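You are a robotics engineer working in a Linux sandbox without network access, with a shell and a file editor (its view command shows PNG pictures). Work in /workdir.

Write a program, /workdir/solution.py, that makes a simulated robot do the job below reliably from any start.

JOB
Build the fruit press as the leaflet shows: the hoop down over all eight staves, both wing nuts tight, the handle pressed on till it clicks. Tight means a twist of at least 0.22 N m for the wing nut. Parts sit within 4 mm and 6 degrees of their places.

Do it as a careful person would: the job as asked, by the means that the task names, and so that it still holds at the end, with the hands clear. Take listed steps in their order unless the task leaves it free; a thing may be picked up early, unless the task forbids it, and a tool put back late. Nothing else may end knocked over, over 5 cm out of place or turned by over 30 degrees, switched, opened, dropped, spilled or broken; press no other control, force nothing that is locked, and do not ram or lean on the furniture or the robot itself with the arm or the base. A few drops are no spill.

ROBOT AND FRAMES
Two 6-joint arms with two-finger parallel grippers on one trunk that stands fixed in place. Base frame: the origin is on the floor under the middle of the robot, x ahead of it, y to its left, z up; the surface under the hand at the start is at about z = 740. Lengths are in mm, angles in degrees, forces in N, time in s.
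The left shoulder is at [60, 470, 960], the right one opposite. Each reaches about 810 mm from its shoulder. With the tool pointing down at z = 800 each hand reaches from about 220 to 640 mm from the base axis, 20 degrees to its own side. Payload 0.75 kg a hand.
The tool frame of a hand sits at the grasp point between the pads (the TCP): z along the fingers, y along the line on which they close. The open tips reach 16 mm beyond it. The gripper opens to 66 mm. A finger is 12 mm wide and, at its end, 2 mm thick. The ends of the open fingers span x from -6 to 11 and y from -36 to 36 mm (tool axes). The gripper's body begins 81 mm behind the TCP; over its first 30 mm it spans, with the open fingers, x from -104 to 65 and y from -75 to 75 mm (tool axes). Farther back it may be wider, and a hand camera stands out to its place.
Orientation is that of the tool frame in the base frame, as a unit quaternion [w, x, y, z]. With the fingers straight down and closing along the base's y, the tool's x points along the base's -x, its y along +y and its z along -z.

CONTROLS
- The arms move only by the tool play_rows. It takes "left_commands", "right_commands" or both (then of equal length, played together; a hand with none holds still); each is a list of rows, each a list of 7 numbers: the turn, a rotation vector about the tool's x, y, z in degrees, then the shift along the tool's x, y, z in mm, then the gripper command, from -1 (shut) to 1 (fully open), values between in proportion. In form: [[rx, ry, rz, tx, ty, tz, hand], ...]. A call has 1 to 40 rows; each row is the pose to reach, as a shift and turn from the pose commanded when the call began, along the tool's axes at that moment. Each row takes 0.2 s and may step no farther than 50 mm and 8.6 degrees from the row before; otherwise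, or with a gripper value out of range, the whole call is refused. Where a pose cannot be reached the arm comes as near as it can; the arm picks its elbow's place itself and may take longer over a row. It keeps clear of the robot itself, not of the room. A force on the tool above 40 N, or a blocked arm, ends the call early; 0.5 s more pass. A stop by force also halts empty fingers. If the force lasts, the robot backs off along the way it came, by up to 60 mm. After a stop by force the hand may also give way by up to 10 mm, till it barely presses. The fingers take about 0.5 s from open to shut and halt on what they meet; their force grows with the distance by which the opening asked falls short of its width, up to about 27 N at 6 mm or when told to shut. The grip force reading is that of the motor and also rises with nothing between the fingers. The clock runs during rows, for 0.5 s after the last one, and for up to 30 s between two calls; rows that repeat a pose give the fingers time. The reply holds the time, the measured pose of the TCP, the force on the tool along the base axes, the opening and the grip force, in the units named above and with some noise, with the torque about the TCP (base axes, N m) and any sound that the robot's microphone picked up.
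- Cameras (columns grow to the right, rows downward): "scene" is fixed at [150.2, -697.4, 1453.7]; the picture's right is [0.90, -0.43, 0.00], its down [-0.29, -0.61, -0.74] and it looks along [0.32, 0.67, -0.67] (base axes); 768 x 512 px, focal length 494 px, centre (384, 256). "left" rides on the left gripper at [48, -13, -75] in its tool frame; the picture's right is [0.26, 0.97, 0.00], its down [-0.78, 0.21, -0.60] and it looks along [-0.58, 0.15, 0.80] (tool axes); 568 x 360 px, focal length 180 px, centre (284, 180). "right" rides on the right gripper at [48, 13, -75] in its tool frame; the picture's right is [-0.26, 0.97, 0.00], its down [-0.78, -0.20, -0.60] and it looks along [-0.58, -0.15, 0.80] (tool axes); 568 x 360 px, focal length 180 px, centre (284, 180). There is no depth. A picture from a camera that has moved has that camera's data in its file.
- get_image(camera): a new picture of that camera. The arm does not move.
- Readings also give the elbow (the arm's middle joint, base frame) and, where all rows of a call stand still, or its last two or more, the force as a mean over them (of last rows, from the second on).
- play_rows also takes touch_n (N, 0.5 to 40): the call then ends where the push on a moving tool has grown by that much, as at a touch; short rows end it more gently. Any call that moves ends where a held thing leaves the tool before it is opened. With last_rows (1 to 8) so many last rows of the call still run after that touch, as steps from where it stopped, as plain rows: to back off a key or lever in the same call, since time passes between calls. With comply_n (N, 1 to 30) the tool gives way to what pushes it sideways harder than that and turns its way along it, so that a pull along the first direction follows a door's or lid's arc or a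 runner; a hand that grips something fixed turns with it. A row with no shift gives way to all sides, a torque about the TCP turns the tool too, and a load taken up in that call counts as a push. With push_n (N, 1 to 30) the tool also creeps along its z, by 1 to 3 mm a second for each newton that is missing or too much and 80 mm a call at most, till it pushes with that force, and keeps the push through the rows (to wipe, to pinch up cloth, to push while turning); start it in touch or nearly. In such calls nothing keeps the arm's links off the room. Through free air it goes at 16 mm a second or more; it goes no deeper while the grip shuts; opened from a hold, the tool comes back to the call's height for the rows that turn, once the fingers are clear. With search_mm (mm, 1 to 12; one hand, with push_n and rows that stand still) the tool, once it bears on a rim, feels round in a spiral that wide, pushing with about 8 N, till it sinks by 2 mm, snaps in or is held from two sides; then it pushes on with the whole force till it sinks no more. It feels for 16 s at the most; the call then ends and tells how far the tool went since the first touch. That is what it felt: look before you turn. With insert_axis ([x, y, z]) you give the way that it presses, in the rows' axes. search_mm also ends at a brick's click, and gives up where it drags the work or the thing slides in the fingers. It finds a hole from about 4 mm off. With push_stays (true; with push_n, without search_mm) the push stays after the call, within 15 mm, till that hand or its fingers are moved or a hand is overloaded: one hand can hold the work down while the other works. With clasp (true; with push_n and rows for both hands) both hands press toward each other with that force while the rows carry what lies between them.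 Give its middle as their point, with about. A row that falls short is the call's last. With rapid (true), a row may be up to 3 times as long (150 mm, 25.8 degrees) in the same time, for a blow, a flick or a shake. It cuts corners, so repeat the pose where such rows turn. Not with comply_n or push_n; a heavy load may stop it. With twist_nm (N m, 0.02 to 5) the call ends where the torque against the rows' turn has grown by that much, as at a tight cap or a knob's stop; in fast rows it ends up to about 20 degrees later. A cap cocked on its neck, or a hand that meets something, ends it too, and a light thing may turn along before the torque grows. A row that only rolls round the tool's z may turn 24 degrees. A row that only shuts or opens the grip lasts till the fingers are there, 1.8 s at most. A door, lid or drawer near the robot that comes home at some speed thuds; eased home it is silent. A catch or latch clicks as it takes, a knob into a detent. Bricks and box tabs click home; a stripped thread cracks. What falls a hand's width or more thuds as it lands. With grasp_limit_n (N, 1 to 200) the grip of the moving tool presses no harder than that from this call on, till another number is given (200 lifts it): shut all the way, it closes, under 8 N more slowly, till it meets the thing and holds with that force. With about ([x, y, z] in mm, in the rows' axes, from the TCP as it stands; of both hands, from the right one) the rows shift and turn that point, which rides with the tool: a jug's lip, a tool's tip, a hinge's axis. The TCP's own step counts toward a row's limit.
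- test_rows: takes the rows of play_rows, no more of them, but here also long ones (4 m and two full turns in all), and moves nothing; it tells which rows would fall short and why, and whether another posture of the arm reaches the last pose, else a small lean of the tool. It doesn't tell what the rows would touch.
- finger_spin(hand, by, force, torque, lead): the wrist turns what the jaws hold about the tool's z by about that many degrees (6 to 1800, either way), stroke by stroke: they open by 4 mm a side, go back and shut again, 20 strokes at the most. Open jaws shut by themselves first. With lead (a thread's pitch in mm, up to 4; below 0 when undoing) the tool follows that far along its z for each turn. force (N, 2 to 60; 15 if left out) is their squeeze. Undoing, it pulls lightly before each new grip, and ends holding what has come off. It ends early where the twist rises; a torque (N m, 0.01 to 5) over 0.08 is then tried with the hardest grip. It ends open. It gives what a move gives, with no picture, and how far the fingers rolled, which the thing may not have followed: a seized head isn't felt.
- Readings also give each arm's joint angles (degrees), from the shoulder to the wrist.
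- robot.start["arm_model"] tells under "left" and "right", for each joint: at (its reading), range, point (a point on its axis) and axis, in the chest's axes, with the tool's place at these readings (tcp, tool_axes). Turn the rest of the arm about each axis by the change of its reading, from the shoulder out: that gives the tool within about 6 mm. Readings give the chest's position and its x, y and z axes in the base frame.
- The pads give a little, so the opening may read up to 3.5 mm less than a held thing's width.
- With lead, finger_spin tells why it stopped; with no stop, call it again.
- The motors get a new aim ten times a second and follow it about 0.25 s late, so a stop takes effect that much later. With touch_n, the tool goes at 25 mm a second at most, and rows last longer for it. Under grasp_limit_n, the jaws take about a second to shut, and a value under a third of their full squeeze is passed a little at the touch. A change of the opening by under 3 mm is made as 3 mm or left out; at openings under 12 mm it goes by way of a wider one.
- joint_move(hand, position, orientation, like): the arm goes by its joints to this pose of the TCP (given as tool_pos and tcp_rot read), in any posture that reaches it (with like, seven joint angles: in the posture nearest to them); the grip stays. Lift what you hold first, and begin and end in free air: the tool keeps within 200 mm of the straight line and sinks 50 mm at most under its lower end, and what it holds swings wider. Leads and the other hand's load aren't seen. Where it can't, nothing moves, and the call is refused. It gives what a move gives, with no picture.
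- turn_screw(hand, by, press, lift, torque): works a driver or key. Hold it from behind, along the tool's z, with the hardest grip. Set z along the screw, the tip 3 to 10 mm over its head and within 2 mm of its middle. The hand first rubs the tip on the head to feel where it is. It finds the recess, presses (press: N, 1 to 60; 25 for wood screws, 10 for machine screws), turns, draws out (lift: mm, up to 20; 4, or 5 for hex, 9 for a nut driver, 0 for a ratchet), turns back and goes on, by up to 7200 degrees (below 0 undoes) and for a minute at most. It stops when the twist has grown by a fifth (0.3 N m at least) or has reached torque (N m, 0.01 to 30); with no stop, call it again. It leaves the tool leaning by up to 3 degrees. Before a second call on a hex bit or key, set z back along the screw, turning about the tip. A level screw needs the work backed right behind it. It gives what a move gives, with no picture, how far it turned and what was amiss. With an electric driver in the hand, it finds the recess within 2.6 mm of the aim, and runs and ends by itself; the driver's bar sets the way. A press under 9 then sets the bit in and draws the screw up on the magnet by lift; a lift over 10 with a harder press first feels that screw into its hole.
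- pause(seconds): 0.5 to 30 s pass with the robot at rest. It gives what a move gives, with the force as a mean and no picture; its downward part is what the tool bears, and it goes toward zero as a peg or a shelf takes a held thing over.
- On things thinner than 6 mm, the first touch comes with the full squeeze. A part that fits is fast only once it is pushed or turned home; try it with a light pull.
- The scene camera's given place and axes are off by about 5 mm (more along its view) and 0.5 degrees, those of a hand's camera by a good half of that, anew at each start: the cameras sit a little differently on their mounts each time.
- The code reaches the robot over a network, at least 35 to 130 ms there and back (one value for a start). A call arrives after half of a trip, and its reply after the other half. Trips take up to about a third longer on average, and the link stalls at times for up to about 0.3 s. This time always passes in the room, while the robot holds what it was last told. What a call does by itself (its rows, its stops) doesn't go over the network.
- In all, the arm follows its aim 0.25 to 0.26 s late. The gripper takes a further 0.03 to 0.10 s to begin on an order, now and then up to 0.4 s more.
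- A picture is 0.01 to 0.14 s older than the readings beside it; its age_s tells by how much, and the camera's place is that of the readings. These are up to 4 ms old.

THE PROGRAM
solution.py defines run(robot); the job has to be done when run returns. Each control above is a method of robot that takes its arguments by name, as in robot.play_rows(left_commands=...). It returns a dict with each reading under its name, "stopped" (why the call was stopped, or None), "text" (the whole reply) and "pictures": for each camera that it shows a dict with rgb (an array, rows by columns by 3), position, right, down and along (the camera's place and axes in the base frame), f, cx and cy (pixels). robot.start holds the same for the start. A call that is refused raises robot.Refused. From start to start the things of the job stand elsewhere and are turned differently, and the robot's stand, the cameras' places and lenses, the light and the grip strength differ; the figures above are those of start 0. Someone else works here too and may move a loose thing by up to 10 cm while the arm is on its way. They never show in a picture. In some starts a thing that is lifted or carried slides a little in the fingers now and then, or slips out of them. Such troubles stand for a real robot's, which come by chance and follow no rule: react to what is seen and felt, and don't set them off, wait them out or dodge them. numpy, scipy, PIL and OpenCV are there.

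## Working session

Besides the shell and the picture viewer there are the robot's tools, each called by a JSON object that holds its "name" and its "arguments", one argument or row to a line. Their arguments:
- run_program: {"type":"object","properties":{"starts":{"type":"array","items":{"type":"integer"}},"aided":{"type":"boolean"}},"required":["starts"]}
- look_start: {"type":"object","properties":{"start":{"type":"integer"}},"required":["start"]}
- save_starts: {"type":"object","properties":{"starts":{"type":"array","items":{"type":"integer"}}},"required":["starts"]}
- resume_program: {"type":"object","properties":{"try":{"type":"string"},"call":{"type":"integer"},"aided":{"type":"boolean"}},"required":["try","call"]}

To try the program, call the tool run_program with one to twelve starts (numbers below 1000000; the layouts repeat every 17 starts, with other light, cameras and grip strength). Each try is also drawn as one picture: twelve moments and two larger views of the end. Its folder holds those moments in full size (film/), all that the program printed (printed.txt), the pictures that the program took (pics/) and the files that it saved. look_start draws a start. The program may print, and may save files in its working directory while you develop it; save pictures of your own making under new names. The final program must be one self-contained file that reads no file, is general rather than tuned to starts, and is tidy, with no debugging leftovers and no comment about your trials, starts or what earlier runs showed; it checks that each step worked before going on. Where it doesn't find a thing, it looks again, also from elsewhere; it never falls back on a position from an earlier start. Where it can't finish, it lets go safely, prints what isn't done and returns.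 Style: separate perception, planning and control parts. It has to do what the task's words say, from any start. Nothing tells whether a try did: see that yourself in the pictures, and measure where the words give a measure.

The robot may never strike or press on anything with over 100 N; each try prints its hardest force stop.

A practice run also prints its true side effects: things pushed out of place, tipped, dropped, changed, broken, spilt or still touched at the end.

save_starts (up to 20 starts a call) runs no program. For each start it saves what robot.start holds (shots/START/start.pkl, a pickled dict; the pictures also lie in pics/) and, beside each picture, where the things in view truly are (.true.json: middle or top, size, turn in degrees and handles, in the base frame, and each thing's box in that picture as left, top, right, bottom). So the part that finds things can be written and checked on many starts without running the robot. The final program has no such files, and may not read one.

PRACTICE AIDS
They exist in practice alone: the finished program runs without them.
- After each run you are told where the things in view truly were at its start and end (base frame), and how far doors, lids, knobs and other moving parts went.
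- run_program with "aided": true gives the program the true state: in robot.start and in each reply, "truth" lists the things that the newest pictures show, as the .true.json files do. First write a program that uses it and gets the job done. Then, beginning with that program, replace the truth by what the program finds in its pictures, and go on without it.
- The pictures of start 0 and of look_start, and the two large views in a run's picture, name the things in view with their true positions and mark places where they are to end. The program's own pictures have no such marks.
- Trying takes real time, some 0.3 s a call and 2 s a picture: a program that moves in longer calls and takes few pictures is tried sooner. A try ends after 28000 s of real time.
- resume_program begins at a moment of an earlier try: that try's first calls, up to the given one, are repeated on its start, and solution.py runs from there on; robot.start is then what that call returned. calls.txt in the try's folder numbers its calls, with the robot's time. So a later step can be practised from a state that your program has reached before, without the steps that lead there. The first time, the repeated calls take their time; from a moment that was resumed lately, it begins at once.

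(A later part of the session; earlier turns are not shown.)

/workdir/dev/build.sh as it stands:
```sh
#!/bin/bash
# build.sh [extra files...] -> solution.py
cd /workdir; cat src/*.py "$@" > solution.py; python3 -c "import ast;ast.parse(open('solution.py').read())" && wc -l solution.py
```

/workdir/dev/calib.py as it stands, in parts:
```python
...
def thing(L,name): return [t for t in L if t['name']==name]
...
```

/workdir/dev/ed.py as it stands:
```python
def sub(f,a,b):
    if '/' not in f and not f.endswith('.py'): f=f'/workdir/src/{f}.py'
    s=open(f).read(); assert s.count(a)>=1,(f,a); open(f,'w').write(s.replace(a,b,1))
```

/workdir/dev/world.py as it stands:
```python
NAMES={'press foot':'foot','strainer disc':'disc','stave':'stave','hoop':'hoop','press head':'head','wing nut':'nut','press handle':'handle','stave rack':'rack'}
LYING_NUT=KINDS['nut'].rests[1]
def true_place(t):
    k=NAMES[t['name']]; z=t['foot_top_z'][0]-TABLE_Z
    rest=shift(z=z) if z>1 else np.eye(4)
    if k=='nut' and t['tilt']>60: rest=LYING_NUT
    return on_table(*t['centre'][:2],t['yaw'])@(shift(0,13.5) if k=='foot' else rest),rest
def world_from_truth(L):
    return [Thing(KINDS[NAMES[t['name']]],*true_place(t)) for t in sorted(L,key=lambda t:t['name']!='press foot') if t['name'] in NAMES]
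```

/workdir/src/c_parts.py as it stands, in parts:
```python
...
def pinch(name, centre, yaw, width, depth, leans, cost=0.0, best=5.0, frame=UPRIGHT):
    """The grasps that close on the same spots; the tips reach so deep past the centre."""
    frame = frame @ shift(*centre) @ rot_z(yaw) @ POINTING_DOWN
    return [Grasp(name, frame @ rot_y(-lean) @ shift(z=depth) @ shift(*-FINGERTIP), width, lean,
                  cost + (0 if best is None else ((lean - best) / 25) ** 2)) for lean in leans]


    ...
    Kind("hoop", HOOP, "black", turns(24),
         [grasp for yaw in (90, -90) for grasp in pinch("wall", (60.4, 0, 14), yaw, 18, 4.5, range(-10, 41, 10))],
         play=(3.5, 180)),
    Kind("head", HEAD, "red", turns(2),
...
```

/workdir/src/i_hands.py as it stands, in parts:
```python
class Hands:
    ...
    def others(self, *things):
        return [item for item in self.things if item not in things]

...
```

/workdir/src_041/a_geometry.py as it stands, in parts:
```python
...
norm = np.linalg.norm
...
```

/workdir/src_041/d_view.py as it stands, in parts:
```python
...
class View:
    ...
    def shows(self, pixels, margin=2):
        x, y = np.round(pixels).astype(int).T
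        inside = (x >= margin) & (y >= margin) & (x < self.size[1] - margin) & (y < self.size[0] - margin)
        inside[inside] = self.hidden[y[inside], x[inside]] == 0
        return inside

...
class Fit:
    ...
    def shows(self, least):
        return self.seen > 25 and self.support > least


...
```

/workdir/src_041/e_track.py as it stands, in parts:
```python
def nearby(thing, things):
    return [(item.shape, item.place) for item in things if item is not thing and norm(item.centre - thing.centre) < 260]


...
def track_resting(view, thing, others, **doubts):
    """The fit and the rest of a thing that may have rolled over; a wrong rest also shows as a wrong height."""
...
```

```bash
cd /workdir; cat src/i_hands.py
```

```text
class Hands:
    """Takes and leaves things with either arm, and keeps track of where they are."""

    def __init__(self, robot):
        self.arms = {hand: Arm(robot, hand) for hand in HANDS}
        self.things, self.front = [], 270.0

    def all(self, name):
        return [thing for thing in self.things if thing.name == name]

    def others(self, *things):
        return [item for item in self.things if item not in things]

    def riders(self, thing):
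        """All that sits on a thing."""
        return [rider for item in self.things if item.seat is thing for rider in [item, *self.riders(item)]]

    def relocate(self, thing, place, doubt):
        change = place @ inv(thing.place)
        for item in [thing, *self.riders(thing)]:
            item.place = change @ item.place
        thing.doubt = doubt

    def observe(self, view, thing, arm, **doubts):
        """Corrects a thing's place from a view, if that shows it; to bear out its place takes less than to move it."""
        fit, rest = track_resting(view, thing, nearby(thing, self.others(arm.load)), **doubts)
        moved = norm(apply(fit.place, thing.shape.centre) - thing.centre) > 3 or thing.doubt > 2
        shown = fit.shows(thing.kind.faint if moved else 0.3)
        if shown:
            thing.rest = rest
            self.relocate(thing, fit.place, 1.5)
        return shown

    def park(self, arm):
        if norm(twist(inv(arm.tool) @ parked(arm.hand))) > 40:
            self.go(arm, parked(arm.hand))

    def travel(self, arm, target):
        self.park(self.arms[other(arm.hand)])
        self.go(arm, target)

    def go(self, arm, target):
        arm.regain()
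        start, goal, cloud = inverse(arm.hand, arm.tool), inverse(arm.hand, target), cloud_of(self.others(arm.load))
        for widening in (0.12, 0.04, 0.0):
            route = plan_route(arm.hand, start, goal, arm.solid, cloud, widening)
            if route:
                return arm.glide([arm.joints_for(forward(arm.hand, joints)) for joints in route])
        raise Trouble("there is no clear way")

    def views_from(self, hand, tools):
        for tool in tools:
            self.travel(self.arms[hand], tool)
            if self.arms[hand].opening < 66 and not self.arms[hand].load:
                self.arms[hand].grip(66)
            yield self.arms[hand].look()

    def survey(self):
        return [view for hand in HANDS for view in self.views_from(hand, survey_poses(hand))]

    def views_round(self, hand, spot):
        return self.views_from(hand, lookouts(hand, spot, cloud_of(self.others(self.arms[hand].load))))

    def search(self, kind, known, spot, views):
        """Looks for a part near a spot, then all over the table."""
        for hand in sorted(HANDS, key=lambda hand: norm(spot - SHOULDER[hand])):
            views += self.views_round(hand, spot)
            found = views and find(kind, views, known)
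            if found:
                return found
        found = find(kind, views + self.survey(), known)
        if not found:
            raise Unfinished(f"the {kind.name} is nowhere to be seen")
        return found

    def refind(self, thing):
        """Looks for a lost thing: where it was, in the berths that it may have dropped into, and on the table."""
        spot = np.array([*thing.centre[:2], TABLE_Z + 0.6 * thing.shape.vertices[:, 2].max()])
        known, hand = self.others(thing, *self.riders(thing)), nearest_hand(spot)
        views = list(self.views_round(hand, spot))
        hunches = [(confirm(twin, views, known), twin) for twin in thing.hunches()]
        support, found = max(hunches, key=lambda pair: pair[0])
        if support < 0.55:
            found = self.search(thing.kind, known, spot, views)
        same = min(thing.kind.symmetry, key=lambda same: norm(turn_of(inv(found.place @ same) @ thing.place)))
        self.relocate(thing, found.place @ same, 2.0 if found.seat else 5.0)
        thing.rest, thing.seat, thing.entry, thing.lost = found.rest @ same, found.seat, found.entry, False

    def approach(self, thing, stance):
        """Brings the open fingers round a thing, looking at it on the way."""
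        arm, grasp = self.arms[stance.hand], stance.grasp
        same = min(thing.kind.symmetry, key=lambda same: norm(turn_of(inv(thing.place @ same) @ stance.place)))
        thing.place, thing.rest, centre = thing.place @ same, thing.rest @ same, thing.centre

        def tool_at(back):
            place = shift(*thing.centre - centre) @ stance.place if grasp.rough else thing.place
            return place @ grasp.tool @ shift(z=-back)

        arm.opening = stance.opening
        self.travel(arm, tool_at(55))
        for back in (55, 25):
            if back < 55:
                arm.settle(tool_at(back), across=2.5, upward=5, tries=2)
            view = arm.look()
            seat_shown = not thing.seat or self.observe(view, thing.seat, arm)
            if not self.observe(view, thing, arm):
                for item in [thing] if seat_shown else [thing, thing.seat]:
                    item.lost = True
                raise Trouble(f"the {thing.name} is not where it was")
            change = twist(inv(stance.tool) @ tool_at(0))
            if norm(change[:3]) > 20 or norm(change[3:]) > 14:
                raise Misplaced(f"the {thing.name} lies otherwise than it seemed")
        arm.settle(tool_at(10), across=2.0, upward=4, tries=3)
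        arm.probe(tool_at(10), tool_at(0))
        if not arm.touching:
            arm.settle(tool_at(0), across=1.5, upward=1.5, tries=4)
        if norm(arm.miss(tool_at(0))) > 4.5:
            thing.doubt = 6.0
            raise Trouble(f"the fingers do not get round the {thing.name}")

    def grasp(self, thing, stance):
        arm, grasp = self.arms[stance.hand], stance.grasp
        self.approach(thing, stance)
        arm.ease()
        if arm.grip(0) < 3 or not grasp.rough and abs(arm.gap - grasp.width) > 4.5:
            thing.doubt = 8.0
            arm.release(stance.opening)
            raise Trouble(f"the fingers did not get the {thing.name}")
        arm.load, arm.grasp, arm.held = thing, grasp, inv(grasp.tool) if grasp.rough else inv(arm.tool) @ thing.place

    def take(self, thing, stance):
        arm = self.arms[stance.hand]
        self.grasp(thing, stance)
        thing.seat, thing.entry, thing.berths = None, 0.0, [stance.berth]
        arm.lift(stance.berth.lift)

    def sight(self, arm, view, slacks):
        """Finds how the held thing sits in the fingers, as it may have slid."""
        arm.load.place = view.tool @ arm.held
        fit = track_held(view, arm.load, arm.held, nearby(arm.load, self.things), slacks)
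        if fit.shows(0.36) and not arm.grasp.rough:
            arm.held = inv(view.tool) @ fit.place

    def inspect(self, arm, goal):
        """Looks at the held thing here, and again where it stands out well on the way to a goal."""
        view = arm.look()
        self.sight(arm, view, (1, 3))
        self.travel(arm, plain_pose(view, arm.load, arm.held, goal @ inv(arm.held), arm.solid,
                                    self.others(arm.load), self.front))
        self.sight(arm, arm.look(), (1, 3))

    def aim(self, arm, base):
        """Looks at the base that the held thing is to go on, and at that thing; tells whether the base shows."""
        view = arm.look()
        rest = copy.copy(view)
        rest.hidden = view.hidden | view.covered([(arm.load.shape, view.tool @ arm.held)], 3)
        shown = base is None or self.observe(rest, base, arm)
        self.sight(arm, view, (0.12, 1))
        return shown

    def enter(self, arm, stance, nudge):
        """Lowers the held thing till it stands or the base guides it; tells whether it got so far."""
        berth, lips = stance.berth, arm.load.kind.lips

        def place_at(height):
            return shift(z=height) @ berth.place @ nudge @ stance.tilt

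        self.inspect(arm, place_at(berth.lift))
        if norm(twist(inv(arm.tool @ arm.held) @ place_at(berth.lift))) > 15:
            self.travel(arm, place_at(berth.lift) @ inv(arm.held))
        shown = False
        for height, across in ((9, 1.5), (4, 0.9)):
            shown |= self.aim(arm, berth.base)
            arm.settle(place_at(berth.entry + height) @ inv(arm.held), apply(arm.held, lips), across, 2.5, 4)
        if not shown:
            berth.base.lost = True
            raise Trouble(f"the {berth.base.name} is not where it was")
        if not berth.entry:
            arm.probe(place_at(4) @ inv(arm.held), place_at(-7) @ inv(arm.held))
            return True
        arm.lower(place_at(berth.entry + 4) @ inv(arm.held), berth.entry + 5, apply(arm.held, lips))
        self.aim(arm, berth.base)
        misses = apply(arm.tool @ arm.held, lips) - apply(berth.place, lips)
        return misses[:, 2].max() < max(0.55 * berth.entry, 3.2) and norm(misses[:, :2], axis=1).max() < 5

    def leave(self, stance):
        """Sets the held thing down at a berth and lets go; where it does not go in, tries again a little to one side."""
        arm, berth = self.arms[stance.hand], stance.berth
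        thing = arm.load
        thing.berths.append(berth)
        twists = [rot_z(0.8), rot_z(-0.8)] if len(thing.kind.lips) > 1 else []
        for nudge in [UPRIGHT, UPRIGHT, *twists, *(shift(*side[:2, 0] * 1.5) for side in turns(4))]:
            if self.enter(arm, stance, nudge):
                thing.put(berth.place, berth.base, berth.entry)
                arm.release(stance.opening)
                return self.check(arm, thing)
            arm.ease()
            arm.lift(max(20, berth.lift - (arm.tool @ arm.held - berth.place)[2, 3]))
        raise Trouble(f"the {thing.name} does not go in")

    def check(self, arm, thing):
        """Makes sure by sight that a thing sits where it was left."""
        askew = []
        for view in itertools.chain([arm.look()], self.views_round(arm.hand, thing.centre)):
            if thing.seat:
                self.observe(view, thing.seat, arm)
            else:
                thing.doubt = max(thing.doubt, 4.0)
            fit, rest = track_resting(view, thing, nearby(thing, self.things), shifts=2.5, turns=2.0)
            if fit.shows(thing.kind.faint) and not thing.seat:
                thing.rest = rest
                self.relocate(thing, fit.place, 2.0)
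                return self.relocate(thing, thing.levelled(), 2.0)
            if fit.shows(thing.kind.faint) and sits_alike(thing, fit.place):
                return None
            if fit.shows(thing.kind.faint + 0.1):
                askew.append(fit)
            if len(askew) > 1:
                break
        if askew:
            thing.put(max(askew, key=lambda fit: fit.support).place, None, thing.entry)
        thing.lost = not askew
        raise Trouble(f"the {thing.name} does not sit as it should")

    def stops(self, thing):
        """Berths at which a thing may wait on its way, in groups."""
        if thing.name == "stave":
            return [group for group in pockets(*self.all("foot")) + slots(*self.all("rack"))
                    if not any(group[0].holds(stave) for stave in self.all("stave"))]
        return [group for hand in HANDS for rest in thing.kind.rests[:2]
                for group in handy_places(thing, hand, self.others(thing), self.front, rest)]

    def bring(self, thing, targets, last_holds=None):
        """Brings a thing to one of some berths, by way of stops where no one grasp serves both ends."""
        holds = all_holds(thing.kind)
        last_holds, content, fetched = last_holds or holds, 14.0, False
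        for _ in range(10):
            _, start, end = plan_transfer(thing, targets, lambda: self.stops(thing), self.others(thing),
                                          last_holds, holds, content)
            if not (end or fetched or thing.seat):
                start, end = plan_fetch(thing, self.others(thing), self.front)
            if not end:
                raise OutOfReach(f"the {thing.name} cannot be brought to its place")
            try:
                self.take(thing, start)
                self.leave(end)
                if end.berth in targets:
                    return
                content, fetched = content + 15, start.grasp.rough
            except Trouble as trouble:
                print(f"Trying again: {trouble}.")
                for costs in () if thing.lost or isinstance(trouble, Misplaced) else (holds, last_holds):
                    for hand, grasp in costs:
                        costs[hand, grasp] += (hand == start.hand) * ((grasp is start.grasp) + (grasp.name == start.grasp.name))
                self.recover()
        raise Unfinished(f"the {thing.name} could not be put in its place")

    def set_down(self, arm):
        """Frees a hand by leaving its thing at a stop, or where it was taken from."""
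        thing = arm.load
        thing.place = arm.tool @ arm.held
        holds = {(arm.hand, dataclasses.replace(arm.grasp, tool=inv(arm.held))): 0, (arm.hand, arm.grasp): 10}
        errand = Errand(thing.kind, sum(self.stops(thing), thing.berths[:1]), cloud_of(self.others(thing)), holds)
        if not errand.ends:
            raise Unfinished(f"there is no place for the {thing.name}")
        self.leave(errand.ends[0])

    def recover(self):
        """After trouble: empties the hands, draws them back, and finds what is lost."""
        for _ in range(3):
            try:
                for arm in self.arms.values():
                    if arm.load and arm.gap < 3:
                        arm.load.place, arm.load.lost, arm.load = arm.tool @ arm.held, True, None
                    if norm(arm.tool[:3, 3] - parked(arm.hand)[:3, 3]) > 40:
                        arm.withdraw()
                    if arm.load:
                        self.set_down(arm)
                for thing in self.things:
                    if thing.lost:
                        self.refind(thing)
                return
            except Trouble as trouble:
                print(f"Trying again: {trouble}.")
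        raise Unfinished("the hands could not be freed")

    def let_go(self, arm):
        """The last resort: lowers what a hand holds onto whatever lies below, and opens."""
        lowest = apply(arm.tool @ arm.held, arm.load.shape.vertices)[:, 2].min()
        arm.ease()
        arm.probe(arm.tool, shift(z=TABLE_Z - lowest - 5) @ arm.tool)
        arm.release(min(arm.gap + 20, 66))

    def draw(self, foot, stance, path):
        """Draws the foot by its rim toward the end of a path, as far as it and the hand have room."""
        arm, around = self.arms[stance.hand], cloud_of(self.others(foot))
        distances = distance_map(around)
        self.grasp(foot, stance)
        arm.load = None
        end = apply(on_table(*path[-1]) @ stance.grasp.tool, FINGERTIP)
        end[2] = apply(arm.tool, FINGERTIP)[2]
        course, pull, stalls = unit(end - apply(arm.tool, FINGERTIP)), 10.0, 0
        least_room = min(foot_room(planar(foot.place), distances) - 4, 10)
        while stalls < 6 and foot_room(planar(foot.place), distances) > least_room:
            here, tool = apply(arm.tool, FINGERTIP), foot.levelled() @ stance.grasp.tool
            way, length = unit((end - here) * (1, 1, 0)), min((end - here) @ course, 15)
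            tool = shift(*np.r_[(here + way * length)[:2], end[2]] - apply(tool, FINGERTIP)) @ tool
            if length < 4 or here[2] > end[2] + 5 or not has_room(stance, tool @ inv(stance.grasp.tool), around, 2):
                break
            try:
                arm.haul(tool, pull * way - np.clip(1.5 * (here[2] - end[2]), 0, 5) * UP)
            except Stopped:
                foot.doubt = 10.0
                break
            advance = (apply(arm.tool, FINGERTIP) - here) @ way
            pull += min(3.0 if advance < 2 else 0.3 * (0.6 * length - advance), 35 - norm(arm.force))
            stalls += advance < 2
            self.relocate(foot, arm.tool @ arm.held, 3.0)
            self.observe(arm.look(), foot, arm, turns=2.0)
            arm.held = inv(arm.tool) @ foot.place
        arm.haul(arm.tool, np.zeros(3))
        arm.release(stance.opening)
        self.check(arm, foot)

    def straddle(self, arm, nut):
        """Turns the open hand back, then sets the half-shut fingers on either side of the nut's wings."""
        arm.grip(66)
        arm.roll(-75, 22)
        view = arm.look()
        for nut.doubt in (nut.doubt, 4.0):
            fit = track_spun(view, nut)
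            if fit.shows(0.5):
                break
        nut.lost = not fit.shows(0.42)
        if nut.lost:
            raise Trouble("the nut is not on its post")
        nut.place, nut.doubt = fit.place, 0.7
        askew = wrap(heading((inv(arm.tool) @ nut.place)[:2, 0]), 180)
        if abs(askew) > 30:
            arm.roll(arm.rolled + askew, 22)
        level = swing(arm.tool[:3, 2], -UP) @ pose(arm.tool[:3, :3])
        arm.settle(shift(*nut.place[:3, 3] + 22.5 * UP) @ level, [(0, 0, 16)], across=2, upward=2, tries=6)
        arm.grip(23)

    def stroke(self, arm, frictions):
        """Turns a straddled nut by half a turn, or till it is tight; tells whether it is."""
        with contextlib.suppress(Stopped):
            arm.roll(150, 5.7, twist_nm=0.12)
            frictions.append(arm.torque)
            return False
        wanted = np.median(frictions or [0.1]) + TIGHT
        while arm.torque < wanted and arm.rolled < 165:
            with contextlib.suppress(Stopped):
                arm.roll(arm.rolled + 1.5, 1.5)
        tight, slack = arm.torque >= wanted, arm.rolled - 14
        for _ in range(2):
            with contextlib.suppress(Stopped):
                arm.roll(slack, 3.5)
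        return tight

    def screw(self, arm, nut, head):
        """Runs a nut down onto the head's bar and tightens it."""
        frictions, nut.doubt = [], 2.5
        for _ in range(24):
            self.straddle(arm, nut)
            if self.stroke(arm, frictions):
                break
        else:
            raise Trouble("the nut does not come tight")
        arm.grip(66)
        arm.withdraw()
        view, nut.doubt = arm.look(), 2.0
        nut.place = track_spun(view, nut).place
        if self.observe(view, head, arm, shifts=2.5) and apply(inv(head.place), nut.place[:3, 3])[2] > BAR_TOP + 3.5:
            raise Trouble("the nut is stuck above the bar")
        nut.fast = True

    def press(self, handle):
        """Presses the handle home with a fingertip on either side of its hub, harder and harder till it clicks."""
        hand, local = pressing_stance(handle)
        arm, aside = self.arms[hand], 0.0

        def tool_at(height):
            return handle.place @ shift(aside, 0, height) @ local

        arm.opening = 40.0
        self.travel(arm, tool_at(25))
        for aside in (0, -2, 2, -4, 4):
            self.observe(arm.look(), handle.seat, arm, shifts=2.5)
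            arm.settle(tool_at(12))
            self.observe(arm.look(), handle.seat, arm)
            arm.settle(tool_at(4))
            arm.probe(tool_at(4), tool_at(-4))
            touch = arm.tool
            with contextlib.suppress(Stopped):
                for force in range(3, 37, 3):
                    sunk = (touch - arm.tool)[2, 3]
                    if self.clicked or sunk > 8:
                        break
                    arm.haul(shift(z=-sunk) @ touch, -force * UP)
            arm.withdraw()
            if self.clicked:
                return
        raise Trouble("the handle has not clicked")

    @property
    def clicked(self):
        return any("snap" in arm.heard for arm in self.arms.values())


TIGHT = 0.35
```

```bash
cd /workdir/dev; cat > /tmp/e.py <<'EOF'
from ed import sub
sub('c_parts', """for grasp in pinch("wall", (60.4, 0, 14), yaw, 18, 4.5, range(-10, 41, 10))],
         play=(3.5, 180)),""", """for grasp in pinch("wall", (60.4, 0, 14), yaw, 18, 4.5, range(-10, 41, 10))],
         play=(3.5, 180), faint=0.38),""")
sub('i_hands', """        fit, rest = track_resting(view, thing, nearby(thing, self.others(arm.load)), **doubts)
        moved = norm(""", """        others = nearby(thing, self.others(arm.load))
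        fit, rest = track_resting(view, thing, others, **doubts)
        if not fit.shows(thing.kind.faint):
            wider = track_resting(view, thing, others, shifts=6.0, turns=1.0)
            fit, rest = wider if wider[0].shows(thing.kind.faint + 0.12) else (fit, rest)
        moved = norm(""")
EOF
cp /tmp/e.py e_tmp.py; python e_tmp.py; rm e_tmp.py; cat devtools.py; cd ..; dev/build.sh dev/devtools.py; cat dev/resume.txt; python -c "import solution"
```

```text
import pickle, time, os, glob, re
np.set_printoptions(precision=1, suppress=True, linewidth=200)
exec(open('/workdir/dev/world.py').read())
class Spy:
    """Wraps the robot: logs every call, keeps the newest truth."""
    def __init__(s, robot):
        global SPY; SPY=s
        s.r=robot; s.start=robot.start; s.Refused=robot.Refused; s.truth=robot.start.get('truth'); s.n=0; s.out=open('log.txt','w')
    def __getattr__(s, name):
        def f(**k):
            r=getattr(s.r,name)(**k); s.n+=1
            if 'truth' in r: s.truth=r['truth']
            extra=[l for l in r['text'].split('\n') if not re.match(r'(left|right)_|chest|t:|taken|(left|right) joints allow|stops so far|every row is in reach$',l)]
            keys=[k for k in r if not re.match(r'(left|right)[_ ]|chest|t$|text|stopped|pictures|truth|taken|stops so far',k)]
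            if extra or keys: log('   #',name,extra,{k:r[k] for k in keys})
            return r
        return f
def log(*a): _print(SPY.n,*[round(float(x),2) if isinstance(x,(float,np.floating)) else x for x in a],file=SPY.out,flush=True)
_print=print
def print(*a): log('!!',*a); _print(SPY.n,*a,flush=True)
def keep(view,name,**k):
    ok,png=cv2.imencode('.png',view.rgb.astype(np.uint8))
    pickle.dump(dict(png=png,camera=view.camera,tool=view.tool,gap=view.gap,f=view.f,middle=view.middle,hand=view.hand,joints=view.joints,truth=SPY.truth,**k),open(name+'.view','wb'))
def shape_name(s): return [k for k in KINDS if s in(KINDS[k].shape,KINDS[k].fitted)][0]
def tr(name,near):
    L=sorted([t for t in SPY.truth or [] if NAMES.get(t['name'])==name],key=lambda t:norm(t['centre']-near))[:1]
    return [(t['centre'],t['yaw'],t['tilt']) for t in L]
QUIET=[0]
def wrapf(owner,name,before=None,after=None,quiet=False):
    f=owner[name] if isinstance(owner,dict) else getattr(owner,name)
    def g(*a,**k):
        if before: before(*a,**k)
        QUIET[0]+=quiet
        try: r=f(*a,**k)
        finally: QUIET[0]-=quiet
        if after: after(r,*a,**k)
        return r
    if isinstance(owner,dict): owner[name]=g
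    else: setattr(owner,name,g)
G=globals()
def a_track(f,view,thing,others,*a,**k):
    if QUIET[0]: return
    log('track',thing.name,f.support,int(f.seen),'moved',apply(f.place,thing.shape.centre)-thing.centre,turn_of(f.place@inv(thing.place)))
    keep(view,f'{SPY.n:04d}_{thing.name}',kind=thing.name,prior=thing.place,rest=thing.rest,doubt=thing.doubt,place=f.place,others=[(shape_name(s),p) for s,p in others],hidden=np.packbits(view.hidden))
def a_held(f,view,thing,held,others,slacks):
    log('held',thing.name,f.support,int(f.seen),'slack',slacks[0],'lips moved',(apply(inv(view.tool)@f.place,thing.kind.lips)-apply(held,thing.kind.lips))[0],turn_of(inv(view.tool)@f.place@inv(held)),'at',apply(f.place,thing.shape.centre),tr(thing.name,thing.centre))
    keep(view,f'{SPY.n:04d}_held_{thing.name}',kind=thing.name,prior=view.tool@held,place=f.place,others=[(shape_name(s),p) for s,p in others])
def a_spun(f,view,nut,*a):
    log('spun',f.support,f.place[:3,3],heading(f.place[:2,0]),tr('nut',nut.centre)); keep(view,f'{SPY.n:04d}_spun',kind='nut',prior=nut.place,place=f.place,others=[])
def a_find(t,kind,views,things,**k):
    log('find',kind.name,len(views),t and (t.centre,round(heading(t.place[:2,0])),round(angle_between(t.place[:3,2],UP)),tr(kind.name,t.centre)))
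    for v in views:
        if not hasattr(v,'kept'): v.kept=1; keep(v,f'{v.n:04d}_look')
def a_look(v,*a): v.n=SPY.n
wrapf(G,'track',after=a_track); wrapf(G,'track_held',after=a_held); wrapf(G,'track_spun',after=a_spun); wrapf(G,'find',after=a_find,quiet=True)
wrapf(G,'calibrate',after=lambda e,*a:log('errors',e),quiet=True); wrapf(Arm,'look',after=a_look)
def a_step(r,arm,target,*a,**k):
    p=apply(arm.held,arm.load.kind.lips) if arm.load else [FINGERTIP]
    log('  step to',apply(target,p).mean(0),'miss',arm.miss(target,p),'F',arm.force,'gap',arm.gap)
wrapf(Arm,'step',after=a_step)
wrapf(Arm,'grip',after=lambda r,arm,o,**k:log('  grip',o,r))
wrapf(Arm,'roll',after=lambda r,arm,*a,**k:log('  roll',arm.rolled,SENSE[arm.hand]*arm.joints[5],'T',arm.torque,'F',arm.force,'z',apply(arm.tool,(0,0,16))))
wrapf(Arm,'haul',after=lambda r,arm,t,f:log('  haul',f,arm.force,apply(arm.tool,FINGERTIP)))
wrapf(Hands,'grasp',before=lambda H,t,s:log('== GRASP',t.name,s.hand,s.grasp.name,s.grasp.lean,s.grasp.width,'cost',s.cost,'open',s.opening,t.centre))
wrapf(Hands,'leave',before=lambda H,s:log('== LEAVE',s.berth.base and s.berth.base.name,'cost',s.cost,'open',s.opening,s.place[:3,3]))
def a_check(r,H,arm,t): log('== LEFT',t.name,t.centre,round(heading(t.place[:2,0])),tr(t.name,t.centre),'foot',tr('foot',t.centre))
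wrapf(Hands,'check',after=a_check)
def save(J):
    H=J.hands; T=H.things
    things=[{**{k:v for k,v in t.__dict__.items() if k not in('kind','shape','seat','berths')},'seat':T.index(t.seat) if t.seat else None} for t in T]
    arms={h:{k:v for k,v in a.__dict__.items() if k not in('robot','load','grasp','reply')} for h,a in H.arms.items()}
    pickle.dump(dict(things=things,arms=arms,front=H.front,steps=len(J.steps),n=SPY.n),open(f'ckpt_{SPY.n}.pkl','wb')); log('checkpoint')
wrapf(G,'plan_transfer',before=lambda *a:(save(JOB) if SPY.n!=getattr(JOB,'saved',0) and not any(x.load for x in JOB.hands.arms.values()) else 0,setattr(JOB,'saved',SPY.n)))
wrapf(Job,'persist',before=lambda J,step:(log('===== STEP',step.__name__),J.hands.things and save(J)))
wrapf(Hands,'enter',after=lambda r,H,arm,s,n:r or log('== NOT IN',arm.load.name,apply(arm.tool@arm.held,arm.load.kind.lips)-apply(s.berth.place,arm.load.kind.lips)))
wrapf(Hands,'press',before=lambda *a:save(JOB),after=lambda r,H,t:log('pressed',t.place[:3,3],t.seat.place[:3,3],tr('handle',t.centre),tr('head',t.centre)))
wrapf(Hands,'screw',before=lambda *a:save(JOB)); wrapf(Hands,'draw',before=lambda *a:save(JOB))
def run(robot):
    global JOB
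    robot=Spy(robot)
    if robot.start.get('t',9)<1: JOB=Job(robot)
    else:
        d=pickle.load(open('/workdir/runs/'+open('/workdir/dev/resume.txt').read().strip(),'rb')); SPY.n=d['n']
        Arm.__init__=lambda s,r,h:s.__dict__.update(d['arms'][h],robot=r,load=None,grasp=None)
        JOB=Job(robot); H=JOB.hands; H.front=d['front']; JOB.steps=JOB.steps[-d['steps']:]
        H.things=[Thing(KINDS[t['name']],t['place']) for t in d['things']]
        for t,p in zip(H.things,d['things']): t.__dict__.update(p); t.seat=None if p['seat'] is None else H.things[p['seat']]
    t0=time.process_time()
    try: JOB.run()
    finally: log('cpu',time.process_time()-t0)
2409 solution.py
036_start1/ckpt_970.pkl
```

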